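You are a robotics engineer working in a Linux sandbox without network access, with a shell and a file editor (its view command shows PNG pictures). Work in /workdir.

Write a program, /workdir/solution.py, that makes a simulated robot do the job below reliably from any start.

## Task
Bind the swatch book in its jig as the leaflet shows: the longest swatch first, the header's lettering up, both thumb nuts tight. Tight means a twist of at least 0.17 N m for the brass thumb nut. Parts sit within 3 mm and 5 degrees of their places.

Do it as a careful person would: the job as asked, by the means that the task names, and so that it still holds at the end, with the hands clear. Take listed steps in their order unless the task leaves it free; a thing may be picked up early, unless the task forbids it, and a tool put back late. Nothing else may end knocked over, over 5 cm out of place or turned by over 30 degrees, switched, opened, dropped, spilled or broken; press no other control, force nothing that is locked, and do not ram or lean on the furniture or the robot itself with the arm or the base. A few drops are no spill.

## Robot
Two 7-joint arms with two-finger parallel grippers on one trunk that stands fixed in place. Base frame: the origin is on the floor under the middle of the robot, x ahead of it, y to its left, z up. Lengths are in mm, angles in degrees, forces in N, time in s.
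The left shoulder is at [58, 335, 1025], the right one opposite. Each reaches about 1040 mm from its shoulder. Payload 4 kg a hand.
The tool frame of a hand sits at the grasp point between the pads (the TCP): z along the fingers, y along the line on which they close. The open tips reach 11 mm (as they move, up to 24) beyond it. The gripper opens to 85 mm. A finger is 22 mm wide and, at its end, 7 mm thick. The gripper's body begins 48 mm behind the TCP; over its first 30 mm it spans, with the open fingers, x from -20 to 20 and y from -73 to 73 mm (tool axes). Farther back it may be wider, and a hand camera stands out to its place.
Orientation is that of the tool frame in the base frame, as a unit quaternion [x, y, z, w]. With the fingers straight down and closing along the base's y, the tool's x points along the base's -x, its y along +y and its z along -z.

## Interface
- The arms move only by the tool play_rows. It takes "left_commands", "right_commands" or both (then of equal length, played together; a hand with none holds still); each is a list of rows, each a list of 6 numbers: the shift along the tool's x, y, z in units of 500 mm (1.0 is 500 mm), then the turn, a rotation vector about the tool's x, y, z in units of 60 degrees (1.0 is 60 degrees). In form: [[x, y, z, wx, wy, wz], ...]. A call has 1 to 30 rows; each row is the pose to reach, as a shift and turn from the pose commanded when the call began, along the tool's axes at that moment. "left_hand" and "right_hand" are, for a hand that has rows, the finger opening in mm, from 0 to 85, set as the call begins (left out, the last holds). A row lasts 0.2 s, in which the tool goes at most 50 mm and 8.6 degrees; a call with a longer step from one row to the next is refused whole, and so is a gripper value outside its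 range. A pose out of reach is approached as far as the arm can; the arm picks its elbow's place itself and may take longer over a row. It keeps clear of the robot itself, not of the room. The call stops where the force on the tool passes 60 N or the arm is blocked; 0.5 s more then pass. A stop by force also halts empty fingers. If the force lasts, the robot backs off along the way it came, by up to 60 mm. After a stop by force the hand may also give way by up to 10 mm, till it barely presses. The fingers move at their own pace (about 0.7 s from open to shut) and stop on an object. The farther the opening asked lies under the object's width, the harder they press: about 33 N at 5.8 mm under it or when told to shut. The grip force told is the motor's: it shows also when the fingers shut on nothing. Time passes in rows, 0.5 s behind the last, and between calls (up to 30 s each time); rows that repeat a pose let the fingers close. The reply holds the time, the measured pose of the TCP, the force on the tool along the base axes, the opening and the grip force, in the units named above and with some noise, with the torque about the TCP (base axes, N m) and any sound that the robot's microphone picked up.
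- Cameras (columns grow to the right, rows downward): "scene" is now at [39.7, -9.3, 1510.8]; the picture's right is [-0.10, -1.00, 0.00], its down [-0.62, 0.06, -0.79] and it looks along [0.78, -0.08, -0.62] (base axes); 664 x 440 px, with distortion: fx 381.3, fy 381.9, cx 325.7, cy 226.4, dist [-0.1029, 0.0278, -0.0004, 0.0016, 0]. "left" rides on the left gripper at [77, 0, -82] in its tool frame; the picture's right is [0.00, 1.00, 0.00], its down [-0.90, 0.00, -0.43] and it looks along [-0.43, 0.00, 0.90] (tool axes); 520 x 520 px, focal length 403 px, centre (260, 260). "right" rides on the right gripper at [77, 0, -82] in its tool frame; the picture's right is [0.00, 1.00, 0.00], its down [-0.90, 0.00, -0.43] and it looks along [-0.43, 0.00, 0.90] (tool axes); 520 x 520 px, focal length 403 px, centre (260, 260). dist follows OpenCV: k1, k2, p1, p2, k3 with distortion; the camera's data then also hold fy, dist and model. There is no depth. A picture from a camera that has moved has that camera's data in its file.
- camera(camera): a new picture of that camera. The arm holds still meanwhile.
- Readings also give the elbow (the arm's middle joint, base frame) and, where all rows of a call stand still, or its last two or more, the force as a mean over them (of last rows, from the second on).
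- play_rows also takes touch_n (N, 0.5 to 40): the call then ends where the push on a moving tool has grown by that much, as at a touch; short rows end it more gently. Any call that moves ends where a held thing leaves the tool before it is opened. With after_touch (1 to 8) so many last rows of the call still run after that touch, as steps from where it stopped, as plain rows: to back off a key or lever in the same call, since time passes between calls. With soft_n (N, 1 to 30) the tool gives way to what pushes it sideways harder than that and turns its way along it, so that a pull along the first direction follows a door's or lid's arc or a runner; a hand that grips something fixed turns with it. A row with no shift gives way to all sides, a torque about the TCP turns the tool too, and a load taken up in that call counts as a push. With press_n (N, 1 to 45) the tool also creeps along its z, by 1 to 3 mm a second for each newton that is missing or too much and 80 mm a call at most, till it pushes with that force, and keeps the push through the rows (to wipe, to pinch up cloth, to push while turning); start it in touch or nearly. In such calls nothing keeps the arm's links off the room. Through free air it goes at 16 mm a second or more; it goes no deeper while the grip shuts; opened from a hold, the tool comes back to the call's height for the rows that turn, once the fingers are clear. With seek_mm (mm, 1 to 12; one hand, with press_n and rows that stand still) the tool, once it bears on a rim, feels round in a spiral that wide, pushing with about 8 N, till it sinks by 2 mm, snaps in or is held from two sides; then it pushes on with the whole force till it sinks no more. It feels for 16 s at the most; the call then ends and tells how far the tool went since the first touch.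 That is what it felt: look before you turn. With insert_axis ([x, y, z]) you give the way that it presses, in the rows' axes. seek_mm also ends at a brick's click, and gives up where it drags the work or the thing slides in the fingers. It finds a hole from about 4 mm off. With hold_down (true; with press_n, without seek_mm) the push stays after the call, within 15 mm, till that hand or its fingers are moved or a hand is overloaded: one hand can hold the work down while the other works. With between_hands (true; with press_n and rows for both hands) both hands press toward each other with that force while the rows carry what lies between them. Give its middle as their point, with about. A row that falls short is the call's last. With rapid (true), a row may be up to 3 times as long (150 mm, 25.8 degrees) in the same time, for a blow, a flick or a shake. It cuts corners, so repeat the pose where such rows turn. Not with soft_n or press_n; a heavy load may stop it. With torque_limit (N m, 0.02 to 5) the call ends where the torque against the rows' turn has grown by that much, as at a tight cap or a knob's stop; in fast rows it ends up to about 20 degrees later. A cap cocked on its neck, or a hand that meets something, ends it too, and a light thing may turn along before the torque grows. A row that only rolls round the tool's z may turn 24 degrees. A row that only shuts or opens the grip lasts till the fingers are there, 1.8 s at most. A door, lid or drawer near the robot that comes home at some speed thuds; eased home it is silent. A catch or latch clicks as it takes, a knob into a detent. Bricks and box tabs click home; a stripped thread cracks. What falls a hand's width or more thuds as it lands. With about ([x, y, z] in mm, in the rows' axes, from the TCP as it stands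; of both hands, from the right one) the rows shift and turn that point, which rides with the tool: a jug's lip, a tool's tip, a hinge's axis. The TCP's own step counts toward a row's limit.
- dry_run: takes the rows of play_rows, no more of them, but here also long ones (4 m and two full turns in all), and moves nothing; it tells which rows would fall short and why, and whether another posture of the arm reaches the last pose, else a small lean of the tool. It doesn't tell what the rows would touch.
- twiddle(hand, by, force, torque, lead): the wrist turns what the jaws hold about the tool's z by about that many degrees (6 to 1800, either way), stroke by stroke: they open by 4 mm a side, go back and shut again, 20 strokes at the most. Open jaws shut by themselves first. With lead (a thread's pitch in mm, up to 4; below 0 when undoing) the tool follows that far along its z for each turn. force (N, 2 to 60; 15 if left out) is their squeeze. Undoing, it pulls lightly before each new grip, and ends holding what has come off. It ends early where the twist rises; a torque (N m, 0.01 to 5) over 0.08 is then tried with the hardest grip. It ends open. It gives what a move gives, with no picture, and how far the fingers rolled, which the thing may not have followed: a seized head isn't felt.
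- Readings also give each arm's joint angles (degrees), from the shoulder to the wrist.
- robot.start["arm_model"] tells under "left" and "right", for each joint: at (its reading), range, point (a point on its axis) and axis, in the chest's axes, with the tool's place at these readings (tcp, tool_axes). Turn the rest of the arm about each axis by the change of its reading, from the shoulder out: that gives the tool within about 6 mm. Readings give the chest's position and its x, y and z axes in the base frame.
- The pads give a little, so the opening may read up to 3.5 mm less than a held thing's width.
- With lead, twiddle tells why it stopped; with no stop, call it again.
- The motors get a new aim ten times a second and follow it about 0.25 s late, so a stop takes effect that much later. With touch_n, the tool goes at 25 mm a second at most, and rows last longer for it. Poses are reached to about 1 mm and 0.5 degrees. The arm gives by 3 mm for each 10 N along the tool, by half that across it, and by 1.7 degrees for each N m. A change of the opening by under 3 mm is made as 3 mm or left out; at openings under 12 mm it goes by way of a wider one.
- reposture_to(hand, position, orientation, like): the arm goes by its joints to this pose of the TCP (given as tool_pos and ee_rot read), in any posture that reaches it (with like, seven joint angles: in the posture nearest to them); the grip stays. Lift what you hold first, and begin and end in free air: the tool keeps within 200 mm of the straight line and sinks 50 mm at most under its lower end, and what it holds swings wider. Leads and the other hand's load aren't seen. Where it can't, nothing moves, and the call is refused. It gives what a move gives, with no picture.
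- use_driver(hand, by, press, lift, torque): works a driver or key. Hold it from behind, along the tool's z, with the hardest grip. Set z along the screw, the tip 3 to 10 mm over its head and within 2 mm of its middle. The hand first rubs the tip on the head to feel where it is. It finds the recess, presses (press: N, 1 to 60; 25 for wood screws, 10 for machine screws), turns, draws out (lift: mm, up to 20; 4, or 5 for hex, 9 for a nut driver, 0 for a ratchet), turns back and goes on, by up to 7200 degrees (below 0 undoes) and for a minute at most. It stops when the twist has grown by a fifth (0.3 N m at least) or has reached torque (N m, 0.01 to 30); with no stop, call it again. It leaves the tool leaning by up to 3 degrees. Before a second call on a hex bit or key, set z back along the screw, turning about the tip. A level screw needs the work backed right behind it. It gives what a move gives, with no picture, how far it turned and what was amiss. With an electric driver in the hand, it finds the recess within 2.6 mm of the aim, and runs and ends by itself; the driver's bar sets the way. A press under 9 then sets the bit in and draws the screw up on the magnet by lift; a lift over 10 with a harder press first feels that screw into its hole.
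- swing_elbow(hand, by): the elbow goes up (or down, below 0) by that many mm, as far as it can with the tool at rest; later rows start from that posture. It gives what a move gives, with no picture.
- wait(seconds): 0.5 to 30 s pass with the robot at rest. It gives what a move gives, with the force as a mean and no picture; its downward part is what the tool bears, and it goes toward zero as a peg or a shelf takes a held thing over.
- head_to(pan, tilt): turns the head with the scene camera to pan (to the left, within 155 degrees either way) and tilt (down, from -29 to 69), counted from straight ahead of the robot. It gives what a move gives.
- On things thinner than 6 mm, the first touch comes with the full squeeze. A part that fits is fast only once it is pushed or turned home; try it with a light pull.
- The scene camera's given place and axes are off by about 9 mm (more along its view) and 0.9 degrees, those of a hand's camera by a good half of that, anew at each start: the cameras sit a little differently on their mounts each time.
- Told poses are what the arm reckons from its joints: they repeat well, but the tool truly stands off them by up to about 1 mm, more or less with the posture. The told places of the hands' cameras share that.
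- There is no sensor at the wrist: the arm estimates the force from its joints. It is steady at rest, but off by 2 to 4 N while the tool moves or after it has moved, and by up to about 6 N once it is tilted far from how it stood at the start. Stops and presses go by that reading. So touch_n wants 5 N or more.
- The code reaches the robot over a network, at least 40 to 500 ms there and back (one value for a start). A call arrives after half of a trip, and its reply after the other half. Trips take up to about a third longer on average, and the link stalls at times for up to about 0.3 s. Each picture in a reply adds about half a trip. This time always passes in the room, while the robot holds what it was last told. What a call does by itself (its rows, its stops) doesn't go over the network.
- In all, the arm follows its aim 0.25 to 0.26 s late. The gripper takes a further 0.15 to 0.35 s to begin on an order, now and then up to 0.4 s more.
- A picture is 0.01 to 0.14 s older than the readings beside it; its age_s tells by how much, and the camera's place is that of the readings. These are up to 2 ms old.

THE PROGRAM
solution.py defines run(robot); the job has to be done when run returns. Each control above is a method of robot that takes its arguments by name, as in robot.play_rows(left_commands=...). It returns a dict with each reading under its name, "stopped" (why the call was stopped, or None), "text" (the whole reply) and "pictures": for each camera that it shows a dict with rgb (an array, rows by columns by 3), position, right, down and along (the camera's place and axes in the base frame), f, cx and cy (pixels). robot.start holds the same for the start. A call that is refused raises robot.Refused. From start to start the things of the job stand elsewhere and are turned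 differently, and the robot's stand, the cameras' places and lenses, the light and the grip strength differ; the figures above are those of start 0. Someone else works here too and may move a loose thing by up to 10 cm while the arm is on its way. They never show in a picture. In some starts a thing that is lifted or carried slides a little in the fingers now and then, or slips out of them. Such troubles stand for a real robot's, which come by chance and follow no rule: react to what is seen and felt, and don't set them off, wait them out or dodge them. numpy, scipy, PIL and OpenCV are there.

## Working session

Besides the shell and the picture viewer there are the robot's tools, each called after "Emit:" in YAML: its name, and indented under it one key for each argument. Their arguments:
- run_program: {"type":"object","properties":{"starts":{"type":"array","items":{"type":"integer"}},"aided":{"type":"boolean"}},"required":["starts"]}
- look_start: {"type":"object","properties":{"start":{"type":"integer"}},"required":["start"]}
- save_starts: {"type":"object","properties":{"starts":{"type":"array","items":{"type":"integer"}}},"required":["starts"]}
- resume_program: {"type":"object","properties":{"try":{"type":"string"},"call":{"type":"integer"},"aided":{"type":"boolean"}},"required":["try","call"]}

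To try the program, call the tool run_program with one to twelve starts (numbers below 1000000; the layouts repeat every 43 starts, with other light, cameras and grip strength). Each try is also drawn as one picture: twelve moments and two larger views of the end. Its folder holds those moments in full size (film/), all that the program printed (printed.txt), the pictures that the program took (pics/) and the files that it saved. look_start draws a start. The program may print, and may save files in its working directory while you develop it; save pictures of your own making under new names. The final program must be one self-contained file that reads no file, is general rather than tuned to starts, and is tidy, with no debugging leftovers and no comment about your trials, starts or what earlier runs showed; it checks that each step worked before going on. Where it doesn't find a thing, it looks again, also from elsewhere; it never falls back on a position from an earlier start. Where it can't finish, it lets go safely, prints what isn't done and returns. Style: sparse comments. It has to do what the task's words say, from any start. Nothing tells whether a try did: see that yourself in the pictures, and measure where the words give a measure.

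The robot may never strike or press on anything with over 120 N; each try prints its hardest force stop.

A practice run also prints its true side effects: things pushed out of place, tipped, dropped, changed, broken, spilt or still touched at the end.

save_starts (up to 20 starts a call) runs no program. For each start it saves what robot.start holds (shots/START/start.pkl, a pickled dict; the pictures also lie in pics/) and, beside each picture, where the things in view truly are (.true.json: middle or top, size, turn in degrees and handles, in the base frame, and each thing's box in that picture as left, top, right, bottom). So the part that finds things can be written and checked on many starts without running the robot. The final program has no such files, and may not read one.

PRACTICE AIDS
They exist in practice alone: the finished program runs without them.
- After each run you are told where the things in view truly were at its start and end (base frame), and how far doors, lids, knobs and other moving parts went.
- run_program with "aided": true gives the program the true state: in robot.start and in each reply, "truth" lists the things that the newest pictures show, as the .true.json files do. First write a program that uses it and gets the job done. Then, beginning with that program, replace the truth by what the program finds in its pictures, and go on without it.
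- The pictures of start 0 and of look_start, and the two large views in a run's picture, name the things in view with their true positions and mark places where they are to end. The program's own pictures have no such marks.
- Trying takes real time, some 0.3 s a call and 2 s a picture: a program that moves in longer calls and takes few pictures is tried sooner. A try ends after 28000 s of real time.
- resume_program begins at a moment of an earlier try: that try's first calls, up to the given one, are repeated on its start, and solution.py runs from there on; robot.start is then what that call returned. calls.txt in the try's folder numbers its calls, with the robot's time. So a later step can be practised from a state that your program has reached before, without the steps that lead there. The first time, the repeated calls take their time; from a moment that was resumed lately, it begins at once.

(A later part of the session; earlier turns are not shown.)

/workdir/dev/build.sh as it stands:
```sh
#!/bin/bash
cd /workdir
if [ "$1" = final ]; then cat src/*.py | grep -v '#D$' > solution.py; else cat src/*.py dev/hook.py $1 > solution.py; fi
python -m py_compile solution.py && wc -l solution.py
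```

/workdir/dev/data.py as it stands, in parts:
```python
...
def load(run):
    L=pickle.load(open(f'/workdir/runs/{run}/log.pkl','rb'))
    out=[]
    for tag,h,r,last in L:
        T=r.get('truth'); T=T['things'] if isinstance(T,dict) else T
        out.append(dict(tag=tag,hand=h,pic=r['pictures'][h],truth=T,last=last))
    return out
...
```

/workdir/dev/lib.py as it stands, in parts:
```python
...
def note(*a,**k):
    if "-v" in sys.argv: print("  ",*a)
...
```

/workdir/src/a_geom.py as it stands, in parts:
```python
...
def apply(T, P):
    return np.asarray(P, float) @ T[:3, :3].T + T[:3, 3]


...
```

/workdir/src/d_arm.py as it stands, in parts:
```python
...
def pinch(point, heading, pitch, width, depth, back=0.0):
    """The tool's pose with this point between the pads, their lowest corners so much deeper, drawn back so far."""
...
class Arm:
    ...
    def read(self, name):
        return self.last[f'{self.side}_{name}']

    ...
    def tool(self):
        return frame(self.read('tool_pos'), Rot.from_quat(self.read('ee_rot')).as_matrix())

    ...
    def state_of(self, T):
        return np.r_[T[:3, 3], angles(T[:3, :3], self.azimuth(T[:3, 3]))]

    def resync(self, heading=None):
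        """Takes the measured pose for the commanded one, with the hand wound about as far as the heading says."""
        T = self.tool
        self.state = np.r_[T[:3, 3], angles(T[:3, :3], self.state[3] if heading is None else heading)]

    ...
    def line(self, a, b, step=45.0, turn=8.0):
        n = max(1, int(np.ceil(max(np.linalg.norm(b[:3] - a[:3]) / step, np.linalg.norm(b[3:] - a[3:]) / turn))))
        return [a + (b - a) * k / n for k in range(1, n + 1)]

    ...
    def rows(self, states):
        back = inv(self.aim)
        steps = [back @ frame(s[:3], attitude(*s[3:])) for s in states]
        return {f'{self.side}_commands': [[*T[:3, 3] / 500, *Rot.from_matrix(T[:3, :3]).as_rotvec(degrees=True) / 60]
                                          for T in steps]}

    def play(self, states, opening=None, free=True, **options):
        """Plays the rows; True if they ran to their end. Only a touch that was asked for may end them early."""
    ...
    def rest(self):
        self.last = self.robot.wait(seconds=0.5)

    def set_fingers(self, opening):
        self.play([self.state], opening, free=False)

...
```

Emit:
run_program:
  starts: [8,0,45,12]
  aided: true

```text
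start 8: the program ran to its end; ended at 1057 s after 676 calls; force stops 0; side effects: none; picture: runs/025_start8/film.png
truly, at the start (base frame, mm): blue linen swatch middle [750.0, 295.0, 763.0], turned 180.0 degrees; cream linen swatch middle [750.0, -165.0, 763.0], turned 180.0 degrees; red linen swatch middle [750.0, 205.0, 763.0], turned 180.0 degrees; yellow linen swatch middle [750.0, -255.0, 763.0], turned 180.0 degrees; walnut header middle [670.0, 70.0, 764.0], turned -90.0 degrees; brass thumb nut middle [782.0, -314.0, 759.0], turned 3.0 degrees; brass thumb nut middle [659.0, -38.0, 759.0], turned 38.0 degrees
truly, at the end (base frame, mm): blue linen swatch middle [780.0, 31.0, 763.0], turned -90.0 degrees; cream linen swatch middle [781.0, 48.0, 769.0], turned -90.0 degrees; red linen swatch middle [781.0, 66.0, 775.0], turned -90.0 degrees; yellow linen swatch middle [781.0, 83.0, 781.0], turned -90.0 degrees; walnut header middle [781.0, 98.0, 788.0], turned -90.0 degrees; brass thumb nut middle [780.0, 69.0, 800.0], turned -58.0 degrees; brass thumb nut middle [781.0, 126.0, 800.0], turned -8.0 degrees
The swatch book is bound; the nuts took 0.31 and 0.26 N m.

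start 0: the program ran to its end; ended at 1243 s after 763 calls; force stops 0; side effects: none; picture: runs/025_start0/film.png
truly, at the start (base frame, mm): blue linen swatch middle [750.0, 245.0, 763.0], turned -180.0 degrees; cream linen swatch middle [750.0, -215.0, 763.0], turned -180.0 degrees; red linen swatch middle [750.0, 155.0, 763.0], turned -180.0 degrees; yellow linen swatch middle [750.0, -305.0, 763.0], turned -180.0 degrees; walnut header middle [670.0, 20.0, 764.0], turned -90.0 degrees; brass thumb nut middle [649.0, -123.0, 759.0], turned -144.0 degrees; brass thumb nut middle [604.0, -182.0, 759.0], turned 3.0 degrees
truly, at the end (base frame, mm): blue linen swatch middle [779.0, -21.0, 763.0], turned -91.0 degrees; cream linen swatch middle [780.0, -4.0, 769.0], turned -91.0 degrees; red linen swatch middle [780.0, 14.0, 775.0], turned -91.0 degrees; yellow linen swatch middle [780.0, 31.0, 781.0], turned -91.0 degrees; walnut header middle [780.0, 46.0, 788.0], turned -91.0 degrees; brass thumb nut middle [781.0, 74.0, 800.0], turned -136.0 degrees; brass thumb nut middle [780.0, 17.0, 800.0], turned -25.0 degrees
The swatch book is bound; the nuts took 0.29 and 0.21 N m.

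start 45: the program ran to its end; ended at 1312 s after 868 calls; force stops 0; side effects: none; picture: runs/025_start45/film.png
truly, at the start (base frame, mm): blue linen swatch middle [650.0, 145.0, 763.0], turned -180.0 degrees; cream linen swatch middle [650.0, -315.0, 763.0], turned -180.0 degrees; red linen swatch middle [650.0, 55.0, 763.0], turned -180.0 degrees; yellow linen swatch middle [650.0, -405.0, 763.0], turned -180.0 degrees; walnut header middle [570.0, -80.0, 764.0], turned -90.0 degrees; brass thumb nut middle [550.0, -153.0, 759.0], turned 86.0 degrees; brass thumb nut middle [536.0, 20.0, 759.0], turned -35.0 degrees; binding jig middle [650.0, -130.0, 750.0], turned -90.0 degrees; swatch book back middle [680.0, -130.0, 778.0], turned -90.0 degrees
truly, at the end (base frame, mm): blue linen swatch middle [680.0, -120.0, 763.0], turned -91.0 degrees; cream linen swatch middle [680.0, -103.0, 769.0], turned -90.0 degrees; red linen swatch middle [680.0, -85.0, 775.0], turned -90.0 degrees; yellow linen swatch middle [680.0, -68.0, 781.0], turned -91.0 degrees; walnut header middle [681.0, -53.0, 788.0], turned -91.0 degrees; brass thumb nut middle [680.0, -81.0, 800.0], turned 107.0 degrees; brass thumb nut middle [681.0, -24.0, 800.0], turned -58.0 degrees; seat foam middle [830.0, 550.0, 772.0]; bare seat pad middle [830.0, 550.0, 747.0], turned -94.0 degrees
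The swatch book is bound; the nuts took 0.16 and 0.20 N m.
Not sure: the fingers slip on a nut before it is felt to be tight.

start 12: the program ran to its end; ended at 1274 s after 920 calls; force stops 0; side effects: none; picture: runs/025_start12/film.png
truly, at the start (base frame, mm): blue linen swatch middle [650.0, 95.0, 763.0], turned -180.0 degrees; cream linen swatch middle [650.0, -365.0, 763.0], turned -180.0 degrees; red linen swatch middle [650.0, 5.0, 763.0], turned -180.0 degrees; yellow linen swatch middle [650.0, -455.0, 763.0], turned -180.0 degrees; walnut header middle [570.0, -130.0, 764.0], turned -90.0 degrees; brass thumb nut middle [522.0, -206.0, 759.0], turned -172.0 degrees; brass thumb nut middle [522.0, -402.0, 759.0], turned -175.0 degrees; binding jig middle [650.0, -180.0, 750.0], turned -90.0 degrees; swatch book back middle [680.0, -180.0, 778.0], turned -90.0 degrees
truly, at the end (base frame, mm): blue linen swatch middle [680.0, -169.0, 763.0], turned -90.0 degrees; cream linen swatch middle [681.0, -152.0, 769.0], turned -91.0 degrees; red linen swatch middle [680.0, -135.0, 775.0], turned -91.0 degrees; yellow linen swatch middle [681.0, -117.0, 781.0], turned -91.0 degrees; walnut header middle [681.0, -102.0, 788.0], turned -91.0 degrees; brass thumb nut middle [681.0, -74.0, 800.0], turned -139.0 degrees; brass thumb nut middle [681.0, -131.0, 800.0], turned 179.0 degrees; loose thread middle [517.0, 524.0, 741.0]; seat foam middle [830.0, 500.0, 772.0]; bare seat pad middle [830.0, 500.0, 747.0], turned -94.0 degrees
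The swatch book is bound; the nuts took 0.17 and 0.24 N m.
```

```bash
cd /workdir; cat > dev/sum.sh <<'E'
#!/bin/bash
for r in "$@"; do echo "== $r"; grep "TROUBLE\|twist:\|untangl\|plan: [0-9h]\|stand up\|SOUND\|Error\|nut down" /workdir/runs/$r/out.txt | sed 's/np.float64//g; s/  */ /g' | cut -c1-${W:-110}; done
E
chmod +x dev/sum.sh; dev/sum.sh 025_start8 025_start0 025_start45 025_start12
```

```text
== 025_start8
61 t102 plan: 225 mm swatch right [-73.07 0. 17.76] [ 0. 35. -0.] 4.01 12.86
70 t118 TROUBLE: it slipped out of the fingers
97 t154 plan: 225 mm swatch right [-54.6 0. 17.44] [ 0. 40. -0.] 4.01 14.24
124 t191 plan: 190 mm swatch right [-74.09 0. 11.96] [ 0. 35. -0.] 4.01 2.18
161 t240 plan: 155 mm swatch right [-46.1 0. 11.15] [ 0. 45. 0.] 4.01 29.33
197 t288 plan: 120 mm swatch right [-36.1 0. 11.15] [ 0. 45. 0.] 4.01 -21.34
235 t342 plan: header left [-4.62 0. 8.96] [ 0. 35. -0.] 0.00 36.87
317 t453 nut down: 4.70 [1.9, 1.9, -2.6]
460 t700 twist: -0.19 0.31 54.60
516 t775 nut down: 4.80 [0.5, -0.8, 1.1]
667 t1043 twist: -0.22 0.26 54.00
== 025_start0
47 t86 plan: 225 mm swatch right [-77.04 0. 10.49] [ 0. 50. 0.] 0.00 30.47
84 t144 plan: 190 mm swatch right [-63.09 0. 12.11] [ 0. 30. -0.] 4.01 10.95
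113 t185 plan: 155 mm swatch right [-45.1 0. 11.64] [ 0. 40. -0.] 2.01 28.40
150 t237 plan: 120 mm swatch right [-24.09 0. 11.96] [ 0. 35. -0.] 4.01 -0.54
180 t284 plan: header left [-15.37 0. 8.64] [ 0. 40. -0.] 0.00 31.75
254 t400 nut down: 4.80 [0.4, 0.1, 0.7]
401 t668 twist: -0.02 0.18 31.20
477 t772 twist: -0.05 0.19 31.80
553 t873 twist: -0.06 0.29 32.70
611 t962 nut down: 5.00 [-0.2, -0.6, 1.1]
754 t1227 twist: -0.05 0.21 29.80
== 025_start45
44 t69 plan: 225 mm swatch right [-63.09 0. 12.11] [ 0. 30. -0.] 0.00 34.38
78 t118 plan: 190 mm swatch right [-61.25 0. 11.87] [ 0. 20. -0.] 0.00 14.60
105 t156 plan: 155 mm swatch right [-44.09 0. 11.96] [ 0. 35. -0.] 0.00 13.76
141 t209 plan: 120 mm swatch right [-21.25 0. 11.87] [ 0. 20. -0.] 0.00 16.14
170 t255 plan: header left [-3.89 0. 9.11] [ 0. 30. -0.] 0.00 26.87
249 t364 nut down: 5.10 [1.3, -0.2, 1.0]
380 t598 twist: -0.07 0.12 23.10
452 t688 twist: -0.05 0.12 22.30
524 t777 twist: -0.10 0.16 22.60
572 t848 nut down: 4.70 [-1.6, -0.1, 2.8]
715 t1117 twist: -0.04 0.19 22.80
787 t1206 twist: -0.05 0.20 22.90
859 t1296 twist: -0.03 0.18 23.10
== 025_start12
43 t62 plan: 225 mm swatch right [-63.09 0. 12.11] [ 0. 30. -0.] 0.00 27.77
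74 t104 plan: 190 mm swatch right [-61.25 0. 11.87] [ 0. 20. -0.] 0.00 14.93
101 t140 plan: 155 mm swatch right [-43.09 0. 12.11] [ 0. 30. -0.] 0.00 16.13
130 t182 plan: 120 mm swatch right [-21.25 0. 11.87] [ 0. 20. -0.] 0.00 18.13
166 t231 plan: header left [-3.89 0. 9.11] [ 0. 30. -0.] 0.00 29.67
251 t344 nut down: 4.90 [-1.2, 1.7, 2.6]
356 t511 twist: -0.25 0.10 25.60
428 t595 twist: -0.24 0.10 25.50
500 t679 twist: -0.19 0.17 25.90
553 t755 nut down: 4.90 [-2.1, 1.3, 2.5]
695 t1007 twist: -0.12 0.06 26.30
767 t1090 twist: -0.17 0.15 25.60
839 t1173 twist: -0.11 0.12 25.60
911 t1258 twist: -0.18 0.24 25.70
```

```bash
cd /workdir && cat > dev/x_twist.py <<'E'
def _run(robot):
    st=dict(robot.start); st['pictures']={s:robot.camera(camera=s)['pictures'][s] for s in ('left','right')}; robot.start=st
    side=min(('left','right'),key=lambda s:st[s+'_tool_pos'][2])
    arm=Arm(robot,side); mid=arm.state.copy()
    def at(h,z=0): return mid+[0,0,z,h,0,0]
    def yaw():
        robot.camera(camera=side); return [(t['yaw'],t['centre'][2]) for t in robot.truth if 'nut' in t['name']]
    for k in range(2):
        arm.play(arm.line(arm.state,at(50)),38); arm.set_fingers(14); arm.play(arm.line(arm.state,at(-50)),free=False); arm.set_fingers(38)
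    for step in (1,3):
        arm.play(arm.line(arm.state,at(0,5)),38); arm.rest(); arm.set_fingers(14); z0=arm.tool[2,3]; o=[]
        for z in np.arange(5-step,-11,-step):
            arm.play([at(0,z)],free=False); o.append((z-5,round(arm.tool[2,3]-z0,1),arm.read('contact_force')[2]))
            if arm.tool[2,3]-z0<-6: break
        note('push',arm.read('finger_force'),' '.join(f'{a:.0f}/{b}/{c}' for a,b,c in o))
        arm.play(arm.line(arm.state,at(0,arm.tool[2,3]-mid[2])),free=False); arm.set_fingers(38)
    for grip in (38,14):
        out=[]
        for lim in ((0.1,0.15,0.2,0.25,0.3) if grip==38 else (0.25,0.3,0.35,0.4,0.5,0.6)):
            n=0
            for k in range(6):
                arm.play(arm.line(arm.state,at(25)),38); arm.set_fingers(grip)
                arm.last=robot.play_rows(**arm.rows([at(h) for h in range(20,-26,-5)]),torque_limit=lim); arm.resync(); n+=bool(arm.last['stopped']); arm.set_fingers(38)
            out.append((lim,n))
        note('limits',grip,out,yaw())
E
dev/build.sh dev/x_twist.py
```

```text
1600 solution.py
```

Emit:
resume_program:
  try: "016_start45"
  call: 455
  aided: true

```text
start 45: the program ran to its end; ended at 1289 s after 306 calls; force stops 0; side effects: none; picture: runs/026_start45/film.png
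truly, at the start (base frame, mm): blue linen swatch middle [650.0, 145.0, 763.0], turned -180.0 degrees; cream linen swatch middle [650.0, -315.0, 763.0], turned -180.0 degrees; red linen swatch middle [650.0, 55.0, 763.0], turned -180.0 degrees; yellow linen swatch middle [650.0, -405.0, 763.0], turned -180.0 degrees; walnut header middle [570.0, -80.0, 764.0], turned -90.0 degrees; brass thumb nut middle [550.0, -153.0, 759.0], turned 86.0 degrees; brass thumb nut middle [536.0, 20.0, 759.0], turned -35.0 degrees; binding jig middle [650.0, -130.0, 750.0], turned -90.0 degrees; swatch book back middle [680.0, -130.0, 778.0], turned -90.0 degrees
truly, at the end (base frame, mm): blue linen swatch middle [680.0, -122.0, 763.0], turned -91.0 degrees; cream linen swatch middle [680.0, -105.0, 769.0], turned -90.0 degrees; red linen swatch middle [680.0, -87.0, 775.0], turned -91.0 degrees; yellow linen swatch middle [680.0, -70.0, 781.0], turned -91.0 degrees; walnut header middle [680.0, -55.0, 788.0], turned -91.0 degrees; brass thumb nut middle [681.0, -83.0, 800.0], turned 102.0 degrees; brass thumb nut middle [681.0, -26.0, 800.0], turned -29.0 degrees; swatch book back middle [680.0, -131.0, 778.0], turned -91.0 degrees; binding jig middle [650.0, -130.0, 750.0], turned -90.0 degrees; swatch book leaflet middle [964.0, -138.0, 873.0], turned -90.0 degrees; loose thread middle [517.0, 574.0, 741.0]; loose thread middle [515.0, 678.0, 741.0]; tape measure middle [913.0, 156.0, 773.0], turned -72.0 degrees; yellow air stapler magazine slide middle [314.0, 768.0, 762.0], slid to -0.0 (shut 0.0, open 110.0); blue-striped screwdriver middle [602.0, 876.0, 755.0], turned 25.0 degrees; yellow air stapler middle [333.0, 831.0, 762.0], turned -82.0 degrees
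truly, parts that move: yellow air stapler magazine slide slides from 0 (shut) to 110 (open) mm: -0 at the start, -0 to -0 on the way, -0 at the end
```

```bash
cd /workdir && cut -c1-600 runs/026_start45/out.txt
```

```text
28 t837 push: 22.80 -1/0.0/0.6 -2/0.0/2.1 -3/0.0/3.5 -4/0.0/4.7 -5/0.0/6.1 -6/0.0/7.5 -7/-0.1/8.9 -8/-0.1/10.1 -9/-0.1/11.6 -10/-0.3/12.4 -11/-1.1/12.9 -12/-2.2/13.6 -13/-3.1/13.5 -14/-3.8/13.7 -15/-4.5/13.5
38 t847 push: 22.20 -3/-0.1/3.9 -6/-0.1/7.5 -9/-0.1/11.6 -12/-1.9/13.5 -15/-4.3/13.1
161 t1036 limits: 38 [(0.1, 3), (0.15, 2), (0.2, 1), (0.25, 0), (0.3, 0)] [(-90.0, 788.0), (112.0, 800.0), (-29.0, 800.0)]
306 t1289 limits: 14 [(0.25, 5), (0.3, 4), (0.35, 5), (0.4, 1), (0.5, 0), (0.6, 0)] [(-91.0, 788.0), (102.0, 800.0), (-29.0, 800.0)]
```

```bash
cd /workdir && cat > dev/t20.py <<'E'
import pickle,sys,re
for run in sys.argv[1:]:
    out=[];y0=None
    for l in open(f'/workdir/runs/{run}/out.txt'):
        if 'strokes: l' in l or 'strokes: r' in l: y0=None; out.append('|')
        if 'twist:' in l: out.append('F'+l.split()[-1]+' T'+l.split()[-2])
        if 'nut on post' in l:
            d=pickle.load(open(f"/workdir/runs/{run}/{re.findall(r'v[0-9]+',l)[-1]}.pkl",'rb')); p=d['items'][0][0][:3,3]
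            t=min((t for t in d['truth'] if 'nut' in t['name']),key=lambda t:abs(t['centre'][0]-p[0])+abs(t['centre'][1]-p[1]))
            if y0 is None: y0=t['yaw']
            out.append(f"({t['centre'][2]:.0f} {(y0-t['yaw']+180)%360-180:.0f})")
    print(run,' '.join(out))
E
python dev/t20.py 025_start8 025_start0 025_start45 025_start12
```

```text
025_start8 | (806 0) (802 118) F54.60 T0.31 (800 30) | (806 0) (802 121) F54.00 T0.26 (800 39)
025_start0 | (806 0) (802 120) F31.20 T0.18 (800 20) F31.80 T0.19 (800 26) F32.70 T0.29 (800 33) | (806 0) (802 118) F29.80 T0.21 (800 24)
025_start45 | (806 0) (802 -42) F23.10 T0.12 (800 11) F22.30 T0.12 (800 16) F22.60 T0.16 (800 19) | (806 0) (802 -40) F22.80 T0.19 (800 18) F22.90 T0.20 (800 22) F23.10 T0.18 (800 26)
025_start12 | (806 0) F25.60 T0.10 (802 19) F25.50 T0.10 (800 138) F25.90 T0.17 (800 14) | (806 0) (802 -41) F26.30 T0.06 (800 19) F25.60 T0.15 (800 23) F25.60 T0.12 (800 27) F25.70 T0.24 (800 29)
```

```bash
cd /workdir && cat > dev/x_twist.py <<'E'
def _run(robot):
    st=dict(robot.start); st['pictures']={s:robot.camera(camera=s)['pictures'][s] for s in ('left','right')}; robot.start=st
    side=min(('left','right'),key=lambda s:st[s+'_tool_pos'][2])
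    arm=Arm(robot,side); mid=arm.state.copy(); c=apply(arm.tool,[0,0,17])
    def at(h,p=0): return arm.state_of(pinch(c,mid[3]+h,p,25,7))
    def yaw():
        robot.camera(camera=side); return [(t['yaw'],t['centre'][2]) for t in robot.truth if 'nut' in t['name']][0]
    for p,step,n in ((15,6,8),(15,6,12),(15,6,12),(0,6,12),(15,16,6)):
        arm.play(arm.line(arm.state,at(45,p),6),38); arm.set_fingers(14); o=[]
        for k in range(n):
            arm.play(arm.line(arm.state,at(45-step*(k+1),p)),free=False); m=[arm.read('moment')[2]]
            for w in (.5,.5,1,1):
                arm.last=robot.wait(seconds=w); m.append(arm.read('moment')[2])
            o.append(m)
        o=np.array(o); d=o[:,:-1]-o[:,-1:]; arm.set_fingers(38)
        note('relax',p,step,d.mean(0),d.std(0),'first',d[:,0],'end',o[:,-1],yaw())
E
dev/build.sh dev/x_twist.py
```

```text
1591 solution.py
```

Emit:
resume_program:
  try: "016_start45"
  call: 455
  aided: true

```text
start 45: the program ran to its end; ended at 1161 s after 272 calls; force stops 0; side effects: none; picture: runs/027_start45/film.png
truly, at the start (base frame, mm): blue linen swatch middle [650.0, 145.0, 763.0], turned -180.0 degrees; cream linen swatch middle [650.0, -315.0, 763.0], turned -180.0 degrees; red linen swatch middle [650.0, 55.0, 763.0], turned -180.0 degrees; yellow linen swatch middle [650.0, -405.0, 763.0], turned -180.0 degrees; walnut header middle [570.0, -80.0, 764.0], turned -90.0 degrees; brass thumb nut middle [550.0, -153.0, 759.0], turned 86.0 degrees; brass thumb nut middle [536.0, 20.0, 759.0], turned -35.0 degrees; binding jig middle [650.0, -130.0, 750.0], turned -90.0 degrees; swatch book back middle [680.0, -130.0, 778.0], turned -90.0 degrees
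truly, at the end (base frame, mm): blue linen swatch middle [680.0, -122.0, 763.0], turned -91.0 degrees; cream linen swatch middle [680.0, -105.0, 769.0], turned -90.0 degrees; red linen swatch middle [680.0, -87.0, 775.0], turned -91.0 degrees; yellow linen swatch middle [680.0, -70.0, 781.0], turned -91.0 degrees; walnut header middle [680.0, -55.0, 788.0], turned -91.0 degrees; brass thumb nut middle [680.0, -83.0, 800.0], turned 108.0 degrees; brass thumb nut middle [681.0, -26.0, 800.0], turned -29.0 degrees; swatch book back middle [680.0, -131.0, 778.0], turned -91.0 degrees; binding jig middle [650.0, -130.0, 750.0], turned -90.0 degrees; swatch book leaflet middle [964.0, -138.0, 873.0], turned -90.0 degrees; loose thread middle [517.0, 574.0, 741.0]; loose thread middle [515.0, 678.0, 741.0]; tape measure middle [913.0, 156.0, 773.0], turned -72.0 degrees; yellow air stapler magazine slide middle [314.0, 768.0, 762.0], slid to -0.0 (shut 0.0, open 110.0); blue-striped screwdriver middle [602.0, 876.0, 755.0], turned 25.0 degrees; yellow air stapler middle [333.0, 831.0, 762.0], turned -82.0 degrees
truly, parts that move: yellow air stapler magazine slide slides from 0 (shut) to 110 (open) mm: -0 at the start, -0 to -0 on the way, -0 at the end
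```

```bash
cd /workdir && cut -c1-600 runs/027_start45/out.txt
```

```text
46 t859 relax: 15 6 [-0.01 -0.   -0.   -0.  ] [0.03 0.02 0.01 0.01] first [-0.05 -0.02  0.    0.02 -0.04  0.01  0.01  0.02] end [ 0.07  0.   -0.01 -0.04 -0.04 -0.07  0.09 -0.02] (-90.0, 788.0)
110 t944 relax: 15 6 [0.08 0.02 0.02 0.01] [0.04 0.04 0.04 0.04] first [0.03 0.1  0.11 0.01 0.12 0.08 0.15 0.09 0.1  0.07 0.01 0.05] end [-0.16 -0.1   0.06  0.    0.03  0.01 -0.3  -0.11 -0.16  0.07  0.06 -0.16] (-90.0, 788.0)
174 t1028 relax: 15 6 [ 0.08  0.03  0.01 -0.01] [0.04 0.02 0.03 0.03] first [0.04 0.05 0.08 0.03 0.05 0.1  0.08 0.08 0.1  0.18 0.14 0.07] end [ 0.06 -0.01  0.02  0.1   0.18  0.17 -0.01 -0.01 -0.29 -0.16 -0.14 -0.07] (-90.0, 788.0)
238 t1114 relax: 0 6 [0.08 0.04 0.03 0.01] [0.05 0.04 0.04 0.02] first [0.   0.06 0.09 0.08 0.12 0.16 0.11 0.01 0.09 0.12 0.01 0.16] end [ 0.05  0.12  0.18  0.06  0.07 -0.04  0.11  0.2   0.06  0.15  0.22  0.15] (-91.0, 788.0)
272 t1161 relax: 15 16 [0.08 0.02 0.   0.01] [0.05 0.03 0.06 0.04] first [0.04 0.02 0.14 0.16 0.04 0.08] end [ 0.06 -0.08  0.13  0.    0.04  0.  ] (-91.0, 788.0)
```

```bash
cd /workdir && wc -l src/*.py && cat src/g_nuts.py
```

```text
   72 src/a_geom.py
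  283 src/b_vision.py
  200 src/c_find.py
  265 src/d_arm.py
  230 src/e_job.py
  172 src/f_plates.py
  285 src/g_nuts.py
   35 src/h_run.py
 1542 total
    # ------------------------------------------------------------ thumb nuts

    def inspect_nut(self, known):
        """Looks at a nut from two sides and gives its pose, or None if there is none."""
        place = known[:3, 3]
        self.nuts = [n for n in self.nuts if n is not known]
        views = self.look(place, 185)
        if not views:
            return None
        arm = views[0].arm
        place = min([p for p in self.brass_in(views[0]) if gap(p, place) < 20] or [place], key=lambda p: gap(p, place))
        views += self.look(place, 185, arm, heading=arm.azimuth(place) - 50 * arm.sign, pitch=0)
        T, score = find_nut(views, [arm.ground] * len(views), place)
        note('nut', T is not None and (T[:3, 3], tilt(T)), score, v=views[-1], draw=[(T, nut_edges)])  #D
        if score < 0.35 or any(gap(T[:3, 3], self.post_top(i)) < 10 for i in self.capped):
            return None
        self.nuts.append(frame(T[:3, 3]) if tilt(T) < 9 else T)
        return self.nuts[-1]

    def next_nut(self, near):
        """The pose of a loose nut; looks over the bench, and again more widely, if none is known."""
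        for round_ in range(3):
            if round_ or self.stale:
                self.survey(wide=round_ == 2)
            for known in sorted(self.nuts, key=lambda n: gap(n[:3, 3], near)):
                T = self.inspect_nut(known)
                if T is not None:
                    return T
        raise Trouble('no nut is to be seen')

    def nut_grips(self, T):
        """Grips across the disc, as (cost, arm, tool pose, opening)."""
        boxes = self.obstacles(T)
        way = bearing(T[:3, 2])
        headings = range(-180, 180, 10) if tilt(T) < 9 or tilt(T) > 171 else (way, way + 180)
        grips = []
        for opening, depths, backs in ((NUT_OPENING, (8.5, 7, 5.5, 4), [0]), (31, (7, 4, 1.5, -1), (0, 3, 6))):
            for heading, pitch in itertools.product(headings, range(-25, 61, 5)):
                arms = [arm for arm in self.arms if arm.reaches(pinch(T[:3, 3], heading, pitch, NUT_SIZE, 4))]
                for depth, back in itertools.product(depths, backs) if arms else ():
                    tool = pinch(T[:3, 3], heading, pitch, NUT_SIZE, depth, back)
                    room = self.room(raised(tool, -1.5), opening, NUT_SIZE, boxes) if depth - back / 2 >= -1 else 0
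                    if room > 0.5:
                        cost = 6 / room + max(7 - depth, 0) + back / 2 + (max(-pitch, 0) / 10) ** 2 + 2 * (opening < NUT_OPENING)
                        grips += [(cost + (wrap(heading - arm.azimuth(T[:3, 3])) / 100) ** 2 + arm.strain(tool), arm, tool, opening)
                                  for arm in arms]
                        break
            if sum(cost < 3 for cost, *_ in grips) > 60:
                break
        return grips

    def nut_goal(self, arm, hold, place, leans):
        """The tool's pose that stands the held nut upright at this place, or as near it as leans allow, and what tilt is left."""
        axis = hold[:3, 2]
        wanted = np.degrees(np.arctan2(axis[0], -axis[2]))
        pitch = np.clip(wanted, *leans)
        for turn in (0, -20, 20, -40, 40, -60, 60, -90, 90, -120, 120):
            R = attitude(arm.azimuth(place) + turn, pitch)
            tool = frame(place - R @ hold[:3, 3], R)
            if arm.reaches(tool) and arm.bend(tool) > LEAST_BEND:
                return tool, abs(wanted - pitch)
        return None, 180

    def take_nut(self, T, arm, tool, opening):
        """Takes the nut after a last look, and gives its pose in the tool frame."""
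        self.use(arm).travel(raised(tool, 60), 60)
        v = arm.picture()
        now = snap([v], nut_edges, T, grid(span(5, 0.7), span(5, 0.7), [0]))
        now = fit([(v, nut_edges)], now, [2, 2, 0.7, 0.01, 0.01, 0.01], (5, 3, 2))
        note('nut hover', now[:3, 3] - T[:3, 3], nut_score([v], [arm.ground], now), v=v, draw=[(now, nut_edges)])  #D
        if nut_score([v], [arm.ground], now) < 0.25:
            raise Trouble('it is no longer where it was')
        self.take(arm, now @ inv(T) @ tool, opening, NUT_SIZE)
        self.nuts = [n for n in self.nuts if n is not T]
        return inv(tool) @ T

    def nut_in_hand(self, arm, hold, swings=(0, -10, 10, -20, 20, -30, 30)):
        """The nut's pose in the tool frame; it can only slide along the pads and swing between them."""
        arm.rest()
        v = arm.picture()
        axis = unit(hold[:3, 2] * [1, 0, 1])
        hold = frame(hold[:3, 3] * [1, 0, 1], np.array([np.cross([0, 1, 0], axis), [0, 1, 0], axis]).T)
        tries = []
        for swing in swings:
            T = arm.tool @ hold @ nudge([0, 0, 0, 0, swing, 0])
            T = snap([v], nut_edges, T, grid(span(7, 0.7), [0], span(6, 1.5)) @ T[:3, :3].T)
            T = fit([(v, nut_edges)], T, [2, 0.2, 2, 0.2, 4 if len(swings) > 1 else 0.01, 0.01], (6, 4, 3, 2, 1.5))
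            tries.append((support([v], nut_edges, T) - abs(swing) / 300, T))
            if tries[0][0] > 0.82:
                break
        quality, T = max(tries, key=lambda t: t[0])
        note('nut hand', vec(inv(arm.tool @ hold) @ T), quality, v=v, draw=[(T, nut_edges)])  #D
        if quality < 0.4:
            raise Trouble('the nut is not made out in the fingers')
        return inv(arm.tool) @ T, v

    def post_top(self, i):
        return apply(self.book, HOLES[i] + POST_HEIGHT * UP)

    def stand_up(self, T, grips):
        """Turns the nut toward upright and sets it down on a bare place of the bench."""
        spots = [apply(S, 13 * UP) for S in self.free_spots((25, 25))]
        for spot in sorted(spots, key=lambda p: gap(p, T[:3, 3]) + abs(p[1]))[:12:3]:
            plans = []
            for cost, arm, tool, opening in grips:
                goal, left = self.nut_goal(arm, inv(tool) @ T, spot, (-25, 60))
                if left < 22 or tilt(T) > 135 and abs(left - 90) < 15:
                    plans.append((cost + min(left, abs(left - 90)) / 5, arm, opening, tool, goal))
            plan = self.first_feasible(plans, lambda plan: plan[3:])
            if plan:
                arm, opening, tool, goal = plan
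                note('stand up', arm.side, arm.state_of(tool), arm.state_of(goal), opening)  #D
                hold = self.take_nut(T, arm, tool, opening)
                low = min(np.vstack([apply(goal, hand_points(NUT_SIZE))] + nut_hulls(goal @ hold))[:, 2])
                self.set_down(arm, raised(goal, self.ground_under(spot) + 1.0 - low), NUT_OPENING)
                self.nuts.append(frame(spot))
                return
        raise Trouble('the nut cannot be taken where it lies')

    def fetch_nut(self, i):
        """Takes a nut so that the camera will look down its bore; gives the arm and the nut's pose in the tool frame."""
        for _ in range(5):
            T = self.next_nut(self.post_top(i))
            for k in range(2):
                if gap(T[:3, 3], self.post_top(k)) < 4 and T[2, 3] < self.post_top(k)[2] + 6:
                    self.capped.append(k)
                    raise Trouble('a nut has fallen onto a post')
            grips, plans = self.nut_grips(T), []
            for cost, arm, tool, opening in grips:
                goal, left = self.nut_goal(arm, inv(tool) @ T, self.post_top(i) + 4 * UP, (20, 50))
                if left < 1 and cost < 9:
                    plans.append((cost + ((angles(goal[:3, :3], 0)[1] - 35) / 8) ** 2, arm, opening, tool, goal))
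            plan = self.first_feasible(plans, lambda plan: plan[3:])
            if plan:
                arm, opening, tool, goal = plan
                note('nut plan', arm.side, arm.state_of(tool), arm.state_of(goal), opening)  #D
                return arm, self.take_nut(T, arm, tool, opening)
            self.stand_up(T, grips)
        raise Trouble('no nut could be taken')

    def feel_onto_post(self, arm, tool):
        """From this pose, with the nut's bore about on the post's tip: True once the nut has slid on."""
        def lower(T):
            arm.move(T, 1.0, free=False)
            arm.rest()
            return arm.tool[2, 3]

        # Set down off centre first, where it cannot enter, the nut tells at what height it bears on the tip.
        aside = frame(2.7 * tool[:3, 1]) @ tool
        arm.place_exactly(raised(aside, 3.5))
        bearing_z = lower(raised(aside, -3))
        while bearing_z - arm.state[2] < 1.5:
            if arm.state[2] < tool[2, 3] - 8:
                return False
            bearing_z = lower(raised(arm.aim, -2))
        tool = raised(tool, bearing_z - tool[2, 3])
        arm.move(frame(2.7 * tool[:3, 1]) @ raised(tool, 2.5), 2.0)
        arm.place_exactly(raised(tool, 2))
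        note('nut over', arm.tool[:3, 3] - tool[:3, 3], arm.state[3:])  #D
        for radius in (0, 0.9, 1.4, 1.9, 2.4):
            if radius:
                arm.play([arm.state_of(frame(radius * toward(a)) @ raised(tool, -2.5)) for a in range(0, 361, 30)], free=False)
            sunk = bearing_z - lower(raised(tool, -2.5))
            note('feel', radius, sunk)  #D
            if sunk > 1.3:
                break
        sunk = bearing_z - lower(raised(tool, -5))
        note('nut down', sunk, arm.read('contact_force'))  #D
        return sunk > 2

    def start_nut(self, i):
        """Sets a nut on this post."""
        def tool_for(z, shift=(0, 0, 0)):
            tool, left = self.nut_goal(arm, hold, self.post_top(i) + (z + 9) * UP, (5, 58))
            if left > 3:
                raise Trouble('the nut has turned in the fingers')
            return frame(shift) @ tool

        arm, hold = self.fetch_nut(i)
        for attempt in range(5):
            views = []
            for side in (-40, 40):
                back = -toward(angles(tool_for(0)[:3, :3], 0)[0] + side / (1 + attempt % 2)) * 38
                arm.move(tool_for(12, back), 15.0, 4.0) if attempt or views else arm.travel(tool_for(12, back))
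                hold, v = self.nut_in_hand(arm, hold)
                views.append(v.without(nut_hulls(arm.tool @ hold), 4))
            tip = find_tip(views, self.post_top(i), 5 + 2 * attempt)
            if tip is None:
                continue
            note('post', tip - self.post_top(i), tip)  #D
            self.book = frame(tip - self.post_top(i)) @ self.book
            arm.move(tool_for(7), 15.0, 4.0)
            slid = inv(hold) @ self.nut_in_hand(arm, hold, [0])[0]
            if gap(slid[:3, 3], (0, 0)) > 0.6:
                continue
            if self.feel_onto_post(arm, tool_for(0)):
                self.let_go(arm, NUT_OPENING, 30)
                self.capped.append(i)
                return
            arm.move(tool_for(12), 4.0)
        raise Trouble('the nut did not go onto the post')

    def nut_on_post(self, arm, i, z):
        """The middle of the nut on this post, from above."""
        arm.rest()
        v = arm.picture()
        T = frame([*self.post_top(i)[:2], z])
        T = snap([v], nut_edges, T, grid(span(4, 0.5), span(4, 0.5), span(6, 1.5)))
        T = fit([(v, nut_edges)], T, [2, 2, 3, 0.01, 0.01, 0.01], (5, 3, 2, 1.5))
        note('nut on post', apply(inv(self.book), T[:3, 3]) - HOLES[i], support([v], nut_edges, T), v=v, draw=[(T, nut_edges)])  #D
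        if nut_score([v], [arm.ground], T) < 0.25:
            self.capped.remove(i)
            raise Trouble('the nut is not on its post')
        return T[:3, 3]

    def stroke_plan(self, centre):
        """The arm, pitch and headings for the longest strokes round the post."""
        plans = []
        for arm, pitch, half in itertools.product(self.arms, (15, 20, 25, 30, 35, 40), (30, 40, 50, 60, 70)):
            mid = arm.azimuth(centre)
            tools = [pinch(centre, mid + s * half, pitch, NUT_SIZE, 7) for s in (-1, 0, 1)]
            if all(arm.reaches(tool, 35) and arm.bend(tool) > LEAST_BEND for tool in tools):
                plans.append((pitch - half + gap(arm.shoulder, centre) / 20, arm, pitch, mid + half, mid - half))
        if not plans:
            raise Trouble('the post is out of reach')
        return min(plans, key=lambda plan: plan[0])[1:]

    def mean_twist(self, arm, centre, states):
        """The torque about the post along these steps; single readings scatter too much."""
        twists = []
        for state in states:
            arm.play([state], free=False)
            twists.append((arm.read('moment') + np.cross(arm.tool[:3, 3] - centre, arm.read('contact_force')) / 1000)[2])
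        return np.mean(twists)

    def tighten(self, i):
        """Runs the nut down and turns on till the pads slip on it; notes the twist at which they do."""
        if i not in self.capped:
            self.start_nut(i)
        seated = self.book[2, 3] + self.height + 9
        arm, pitch, first, last = self.stroke_plan(self.post_top(i))
        mid, twists = (first + last) / 2, []
        note('strokes', arm.side, pitch, first, last)  #D

        def grip(heading, lift=0.0):
            return arm.state_of(pinch(centre + lift * UP, heading, pitch, NUT_SIZE, 7))

        def arc(a, b, turn):
            return [grip(h) for h in np.linspace(a, b, int(abs(b - a) / turn) + 2)[1:]]

        def take_hold(heading):
            arm.play(arc(arm.state[3], heading, 16.0), rapid=True)
            arm.set_fingers(NUT_SIZE - HARD_SQUEEZE)
            if abs(arm.read('width') - NUT_SIZE) > 3:
                raise Trouble('the fingers missed the nut')

        centre = np.r_[self.post_top(i)[:2], seated + 6]
        self.use(arm).travel(pinch(centre + 30 * UP, mid, pitch, NUT_SIZE, 7), 60)
        home = centre = seen = self.nut_on_post(arm, i, centre[2])
        for _ in range(8):
            # The strokes drag the book about in its jig; aiming off by as much brings it back.
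            centre = np.r_[home[:2] + np.clip(centre - seen, -1.5, 1.5)[:2], max(seen[2] + 0.6, seated)]
            arm.play(arm.line(arm.state, grip(first, 30)), NUT_OPENING)
            arm.play(arm.line(arm.state, grip(first), 6.0))
            for _ in range(int(np.clip(round((centre[2] - seated) * 360 / (first - last)) + 3, 3, 10))):
                take_hold(first)
                centre[2] = max(centre[2] - (first - last) / 360, seated)
                arm.play(arc(first, last, 8.0), free=False)
                arm.set_fingers(NUT_OPENING)
            if centre[2] < seated + 0.5:
                steps = arc(mid + 30, mid - 30, 2.5)
                arm.play(arc(last, mid + 30, 8.0))
                idle = self.mean_twist(arm, centre, steps)
                take_hold(mid + 30)
                twists.append(self.mean_twist(arm, centre, steps) - idle)
                note('twist', idle, twists[-1], arm.read('finger_force'))  #D
                arm.set_fingers(NUT_OPENING)
            arm.play(arc(arm.state[3], mid, 8.0))
            arm.play(arm.line(arm.state, grip(mid, 30), 10.0), 60)
            seen = self.nut_on_post(arm, i, centre[2])
            bearing_twists = [twist for twist in twists if twist > TIGHT / 2]
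            if seen[2] < seated + 3 and bearing_twists and (twists[-1] > 1.2 * TIGHT or len(bearing_twists) == 3):
                self.twists.append(max(twists))
                return
        raise Trouble('the nut did not come tight')
```

```bash
cd /workdir && cat src/h_run.py && cat dev/x_twist.py && cat dev/build.sh dev/sum.sh dev/nl.sh dev/t20.py
```

```text
    # ------------------------------------------------------------ all steps

    def manage(self, step, tries=9):
        """Gives None once the step is done, else the last trouble."""
        for _ in range(tries):
            try:
                return step()
            except (Trouble, self.robot.Refused) as error:
                trouble = error
                note('TROUBLE', error)  #D
            self.calm()
        return trouble

    def calm(self):
        for _ in range(3):
            try:
                return self.recover()
            except (Trouble, self.robot.Refused):
                continue


def run(robot):
    job = Job(robot)
    steps = [(f'lay the {plate.name}', functools.partial(job.lay, plate)) for plate in PLATES]
    steps += [(f'tighten the {which} nut', functools.partial(job.tighten, i)) for i, which in enumerate(('outer', 'inner'))]
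    for k, (_, step) in enumerate(steps):
        trouble = job.manage(step)
        if trouble:
            print('Not done:', ', '.join(name for name, _ in steps[k:]), f'({trouble}).')
            break
    else:
        print('The swatch book is bound; the nuts took {:.2f} and {:.2f} N m.'.format(*job.twists))
        if min(job.twists) < TIGHT:
            print('Not sure: the fingers slip on a nut before it is felt to be tight.')
    job.manage(lambda: [arm.travel(arm.park) for arm in job.arms] and None, 2)
def _run(robot):
    st=dict(robot.start); st['pictures']={s:robot.camera(camera=s)['pictures'][s] for s in ('left','right')}; robot.start=st
    side=min(('left','right'),key=lambda s:st[s+'_tool_pos'][2])
    arm=Arm(robot,side); mid=arm.state.copy(); c=apply(arm.tool,[0,0,17])
    def at(h,p=0): return arm.state_of(pinch(c,mid[3]+h,p,25,7))
    def yaw():
        robot.camera(camera=side); return [(t['yaw'],t['centre'][2]) for t in robot.truth if 'nut' in t['name']][0]
    for p,step,n in ((15,6,8),(15,6,12),(15,6,12),(0,6,12),(15,16,6)):
        arm.play(arm.line(arm.state,at(45,p),6),38); arm.set_fingers(14); o=[]
        for k in range(n):
            arm.play(arm.line(arm.state,at(45-step*(k+1),p)),free=False); m=[arm.read('moment')[2]]
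            for w in (.5,.5,1,1):
                arm.last=robot.wait(seconds=w); m.append(arm.read('moment')[2])
            o.append(m)
        o=np.array(o); d=o[:,:-1]-o[:,-1:]; arm.set_fingers(38)
        note('relax',p,step,d.mean(0),d.std(0),'first',d[:,0],'end',o[:,-1],yaw())
#!/bin/bash
cd /workdir
if [ "$1" = final ]; then cat src/*.py | grep -v '#D$' > solution.py; else cat src/*.py dev/hook.py $1 > solution.py; fi
python -m py_compile solution.py && wc -l solution.py
#!/bin/bash
for r in "$@"; do echo "== $r"; grep "TROUBLE\|twist:\|untangl\|plan: [0-9h]\|stand up\|SOUND\|Error\|nut down" /workdir/runs/$r/out.txt | sed 's/np.float64//g; s/  */ /g' | cut -c1-${W:-110}; done
#!/bin/bash
for r in "$@"; do echo "== $r"; grep -v "dry:\|swing\|swung\| hand: [0-9h]\|plan: [0-9h]\|lowered\|[0-9] over:\|[0-9] hover: \|entered\|posts:\|seated\|strokes: [lr]\|back:" /workdir/runs/$r/out.txt | sed 's/np.float64//g; s/survey: .*{/survey {/; s/  */ /g' | cut -c1-${W:-130}; done
import pickle,sys,re
for run in sys.argv[1:]:
    out=[];y0=None
    for l in open(f'/workdir/runs/{run}/out.txt'):
        if 'strokes: l' in l or 'strokes: r' in l: y0=None; out.append('|')
        if 'twist:' in l: out.append('F'+l.split()[-1]+' T'+l.split()[-2])
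        if 'nut on post' in l:
            d=pickle.load(open(f"/workdir/runs/{run}/{re.findall(r'v[0-9]+',l)[-1]}.pkl",'rb')); p=d['items'][0][0][:3,3]
            t=min((t for t in d['truth'] if 'nut' in t['name']),key=lambda t:abs(t['centre'][0]-p[0])+abs(t['centre'][1]-p[1]))
            if y0 is None: y0=t['yaw']
            out.append(f"({t['centre'][2]:.0f} {(y0-t['yaw']+180)%360-180:.0f})")
    print(run,' '.join(out))
```

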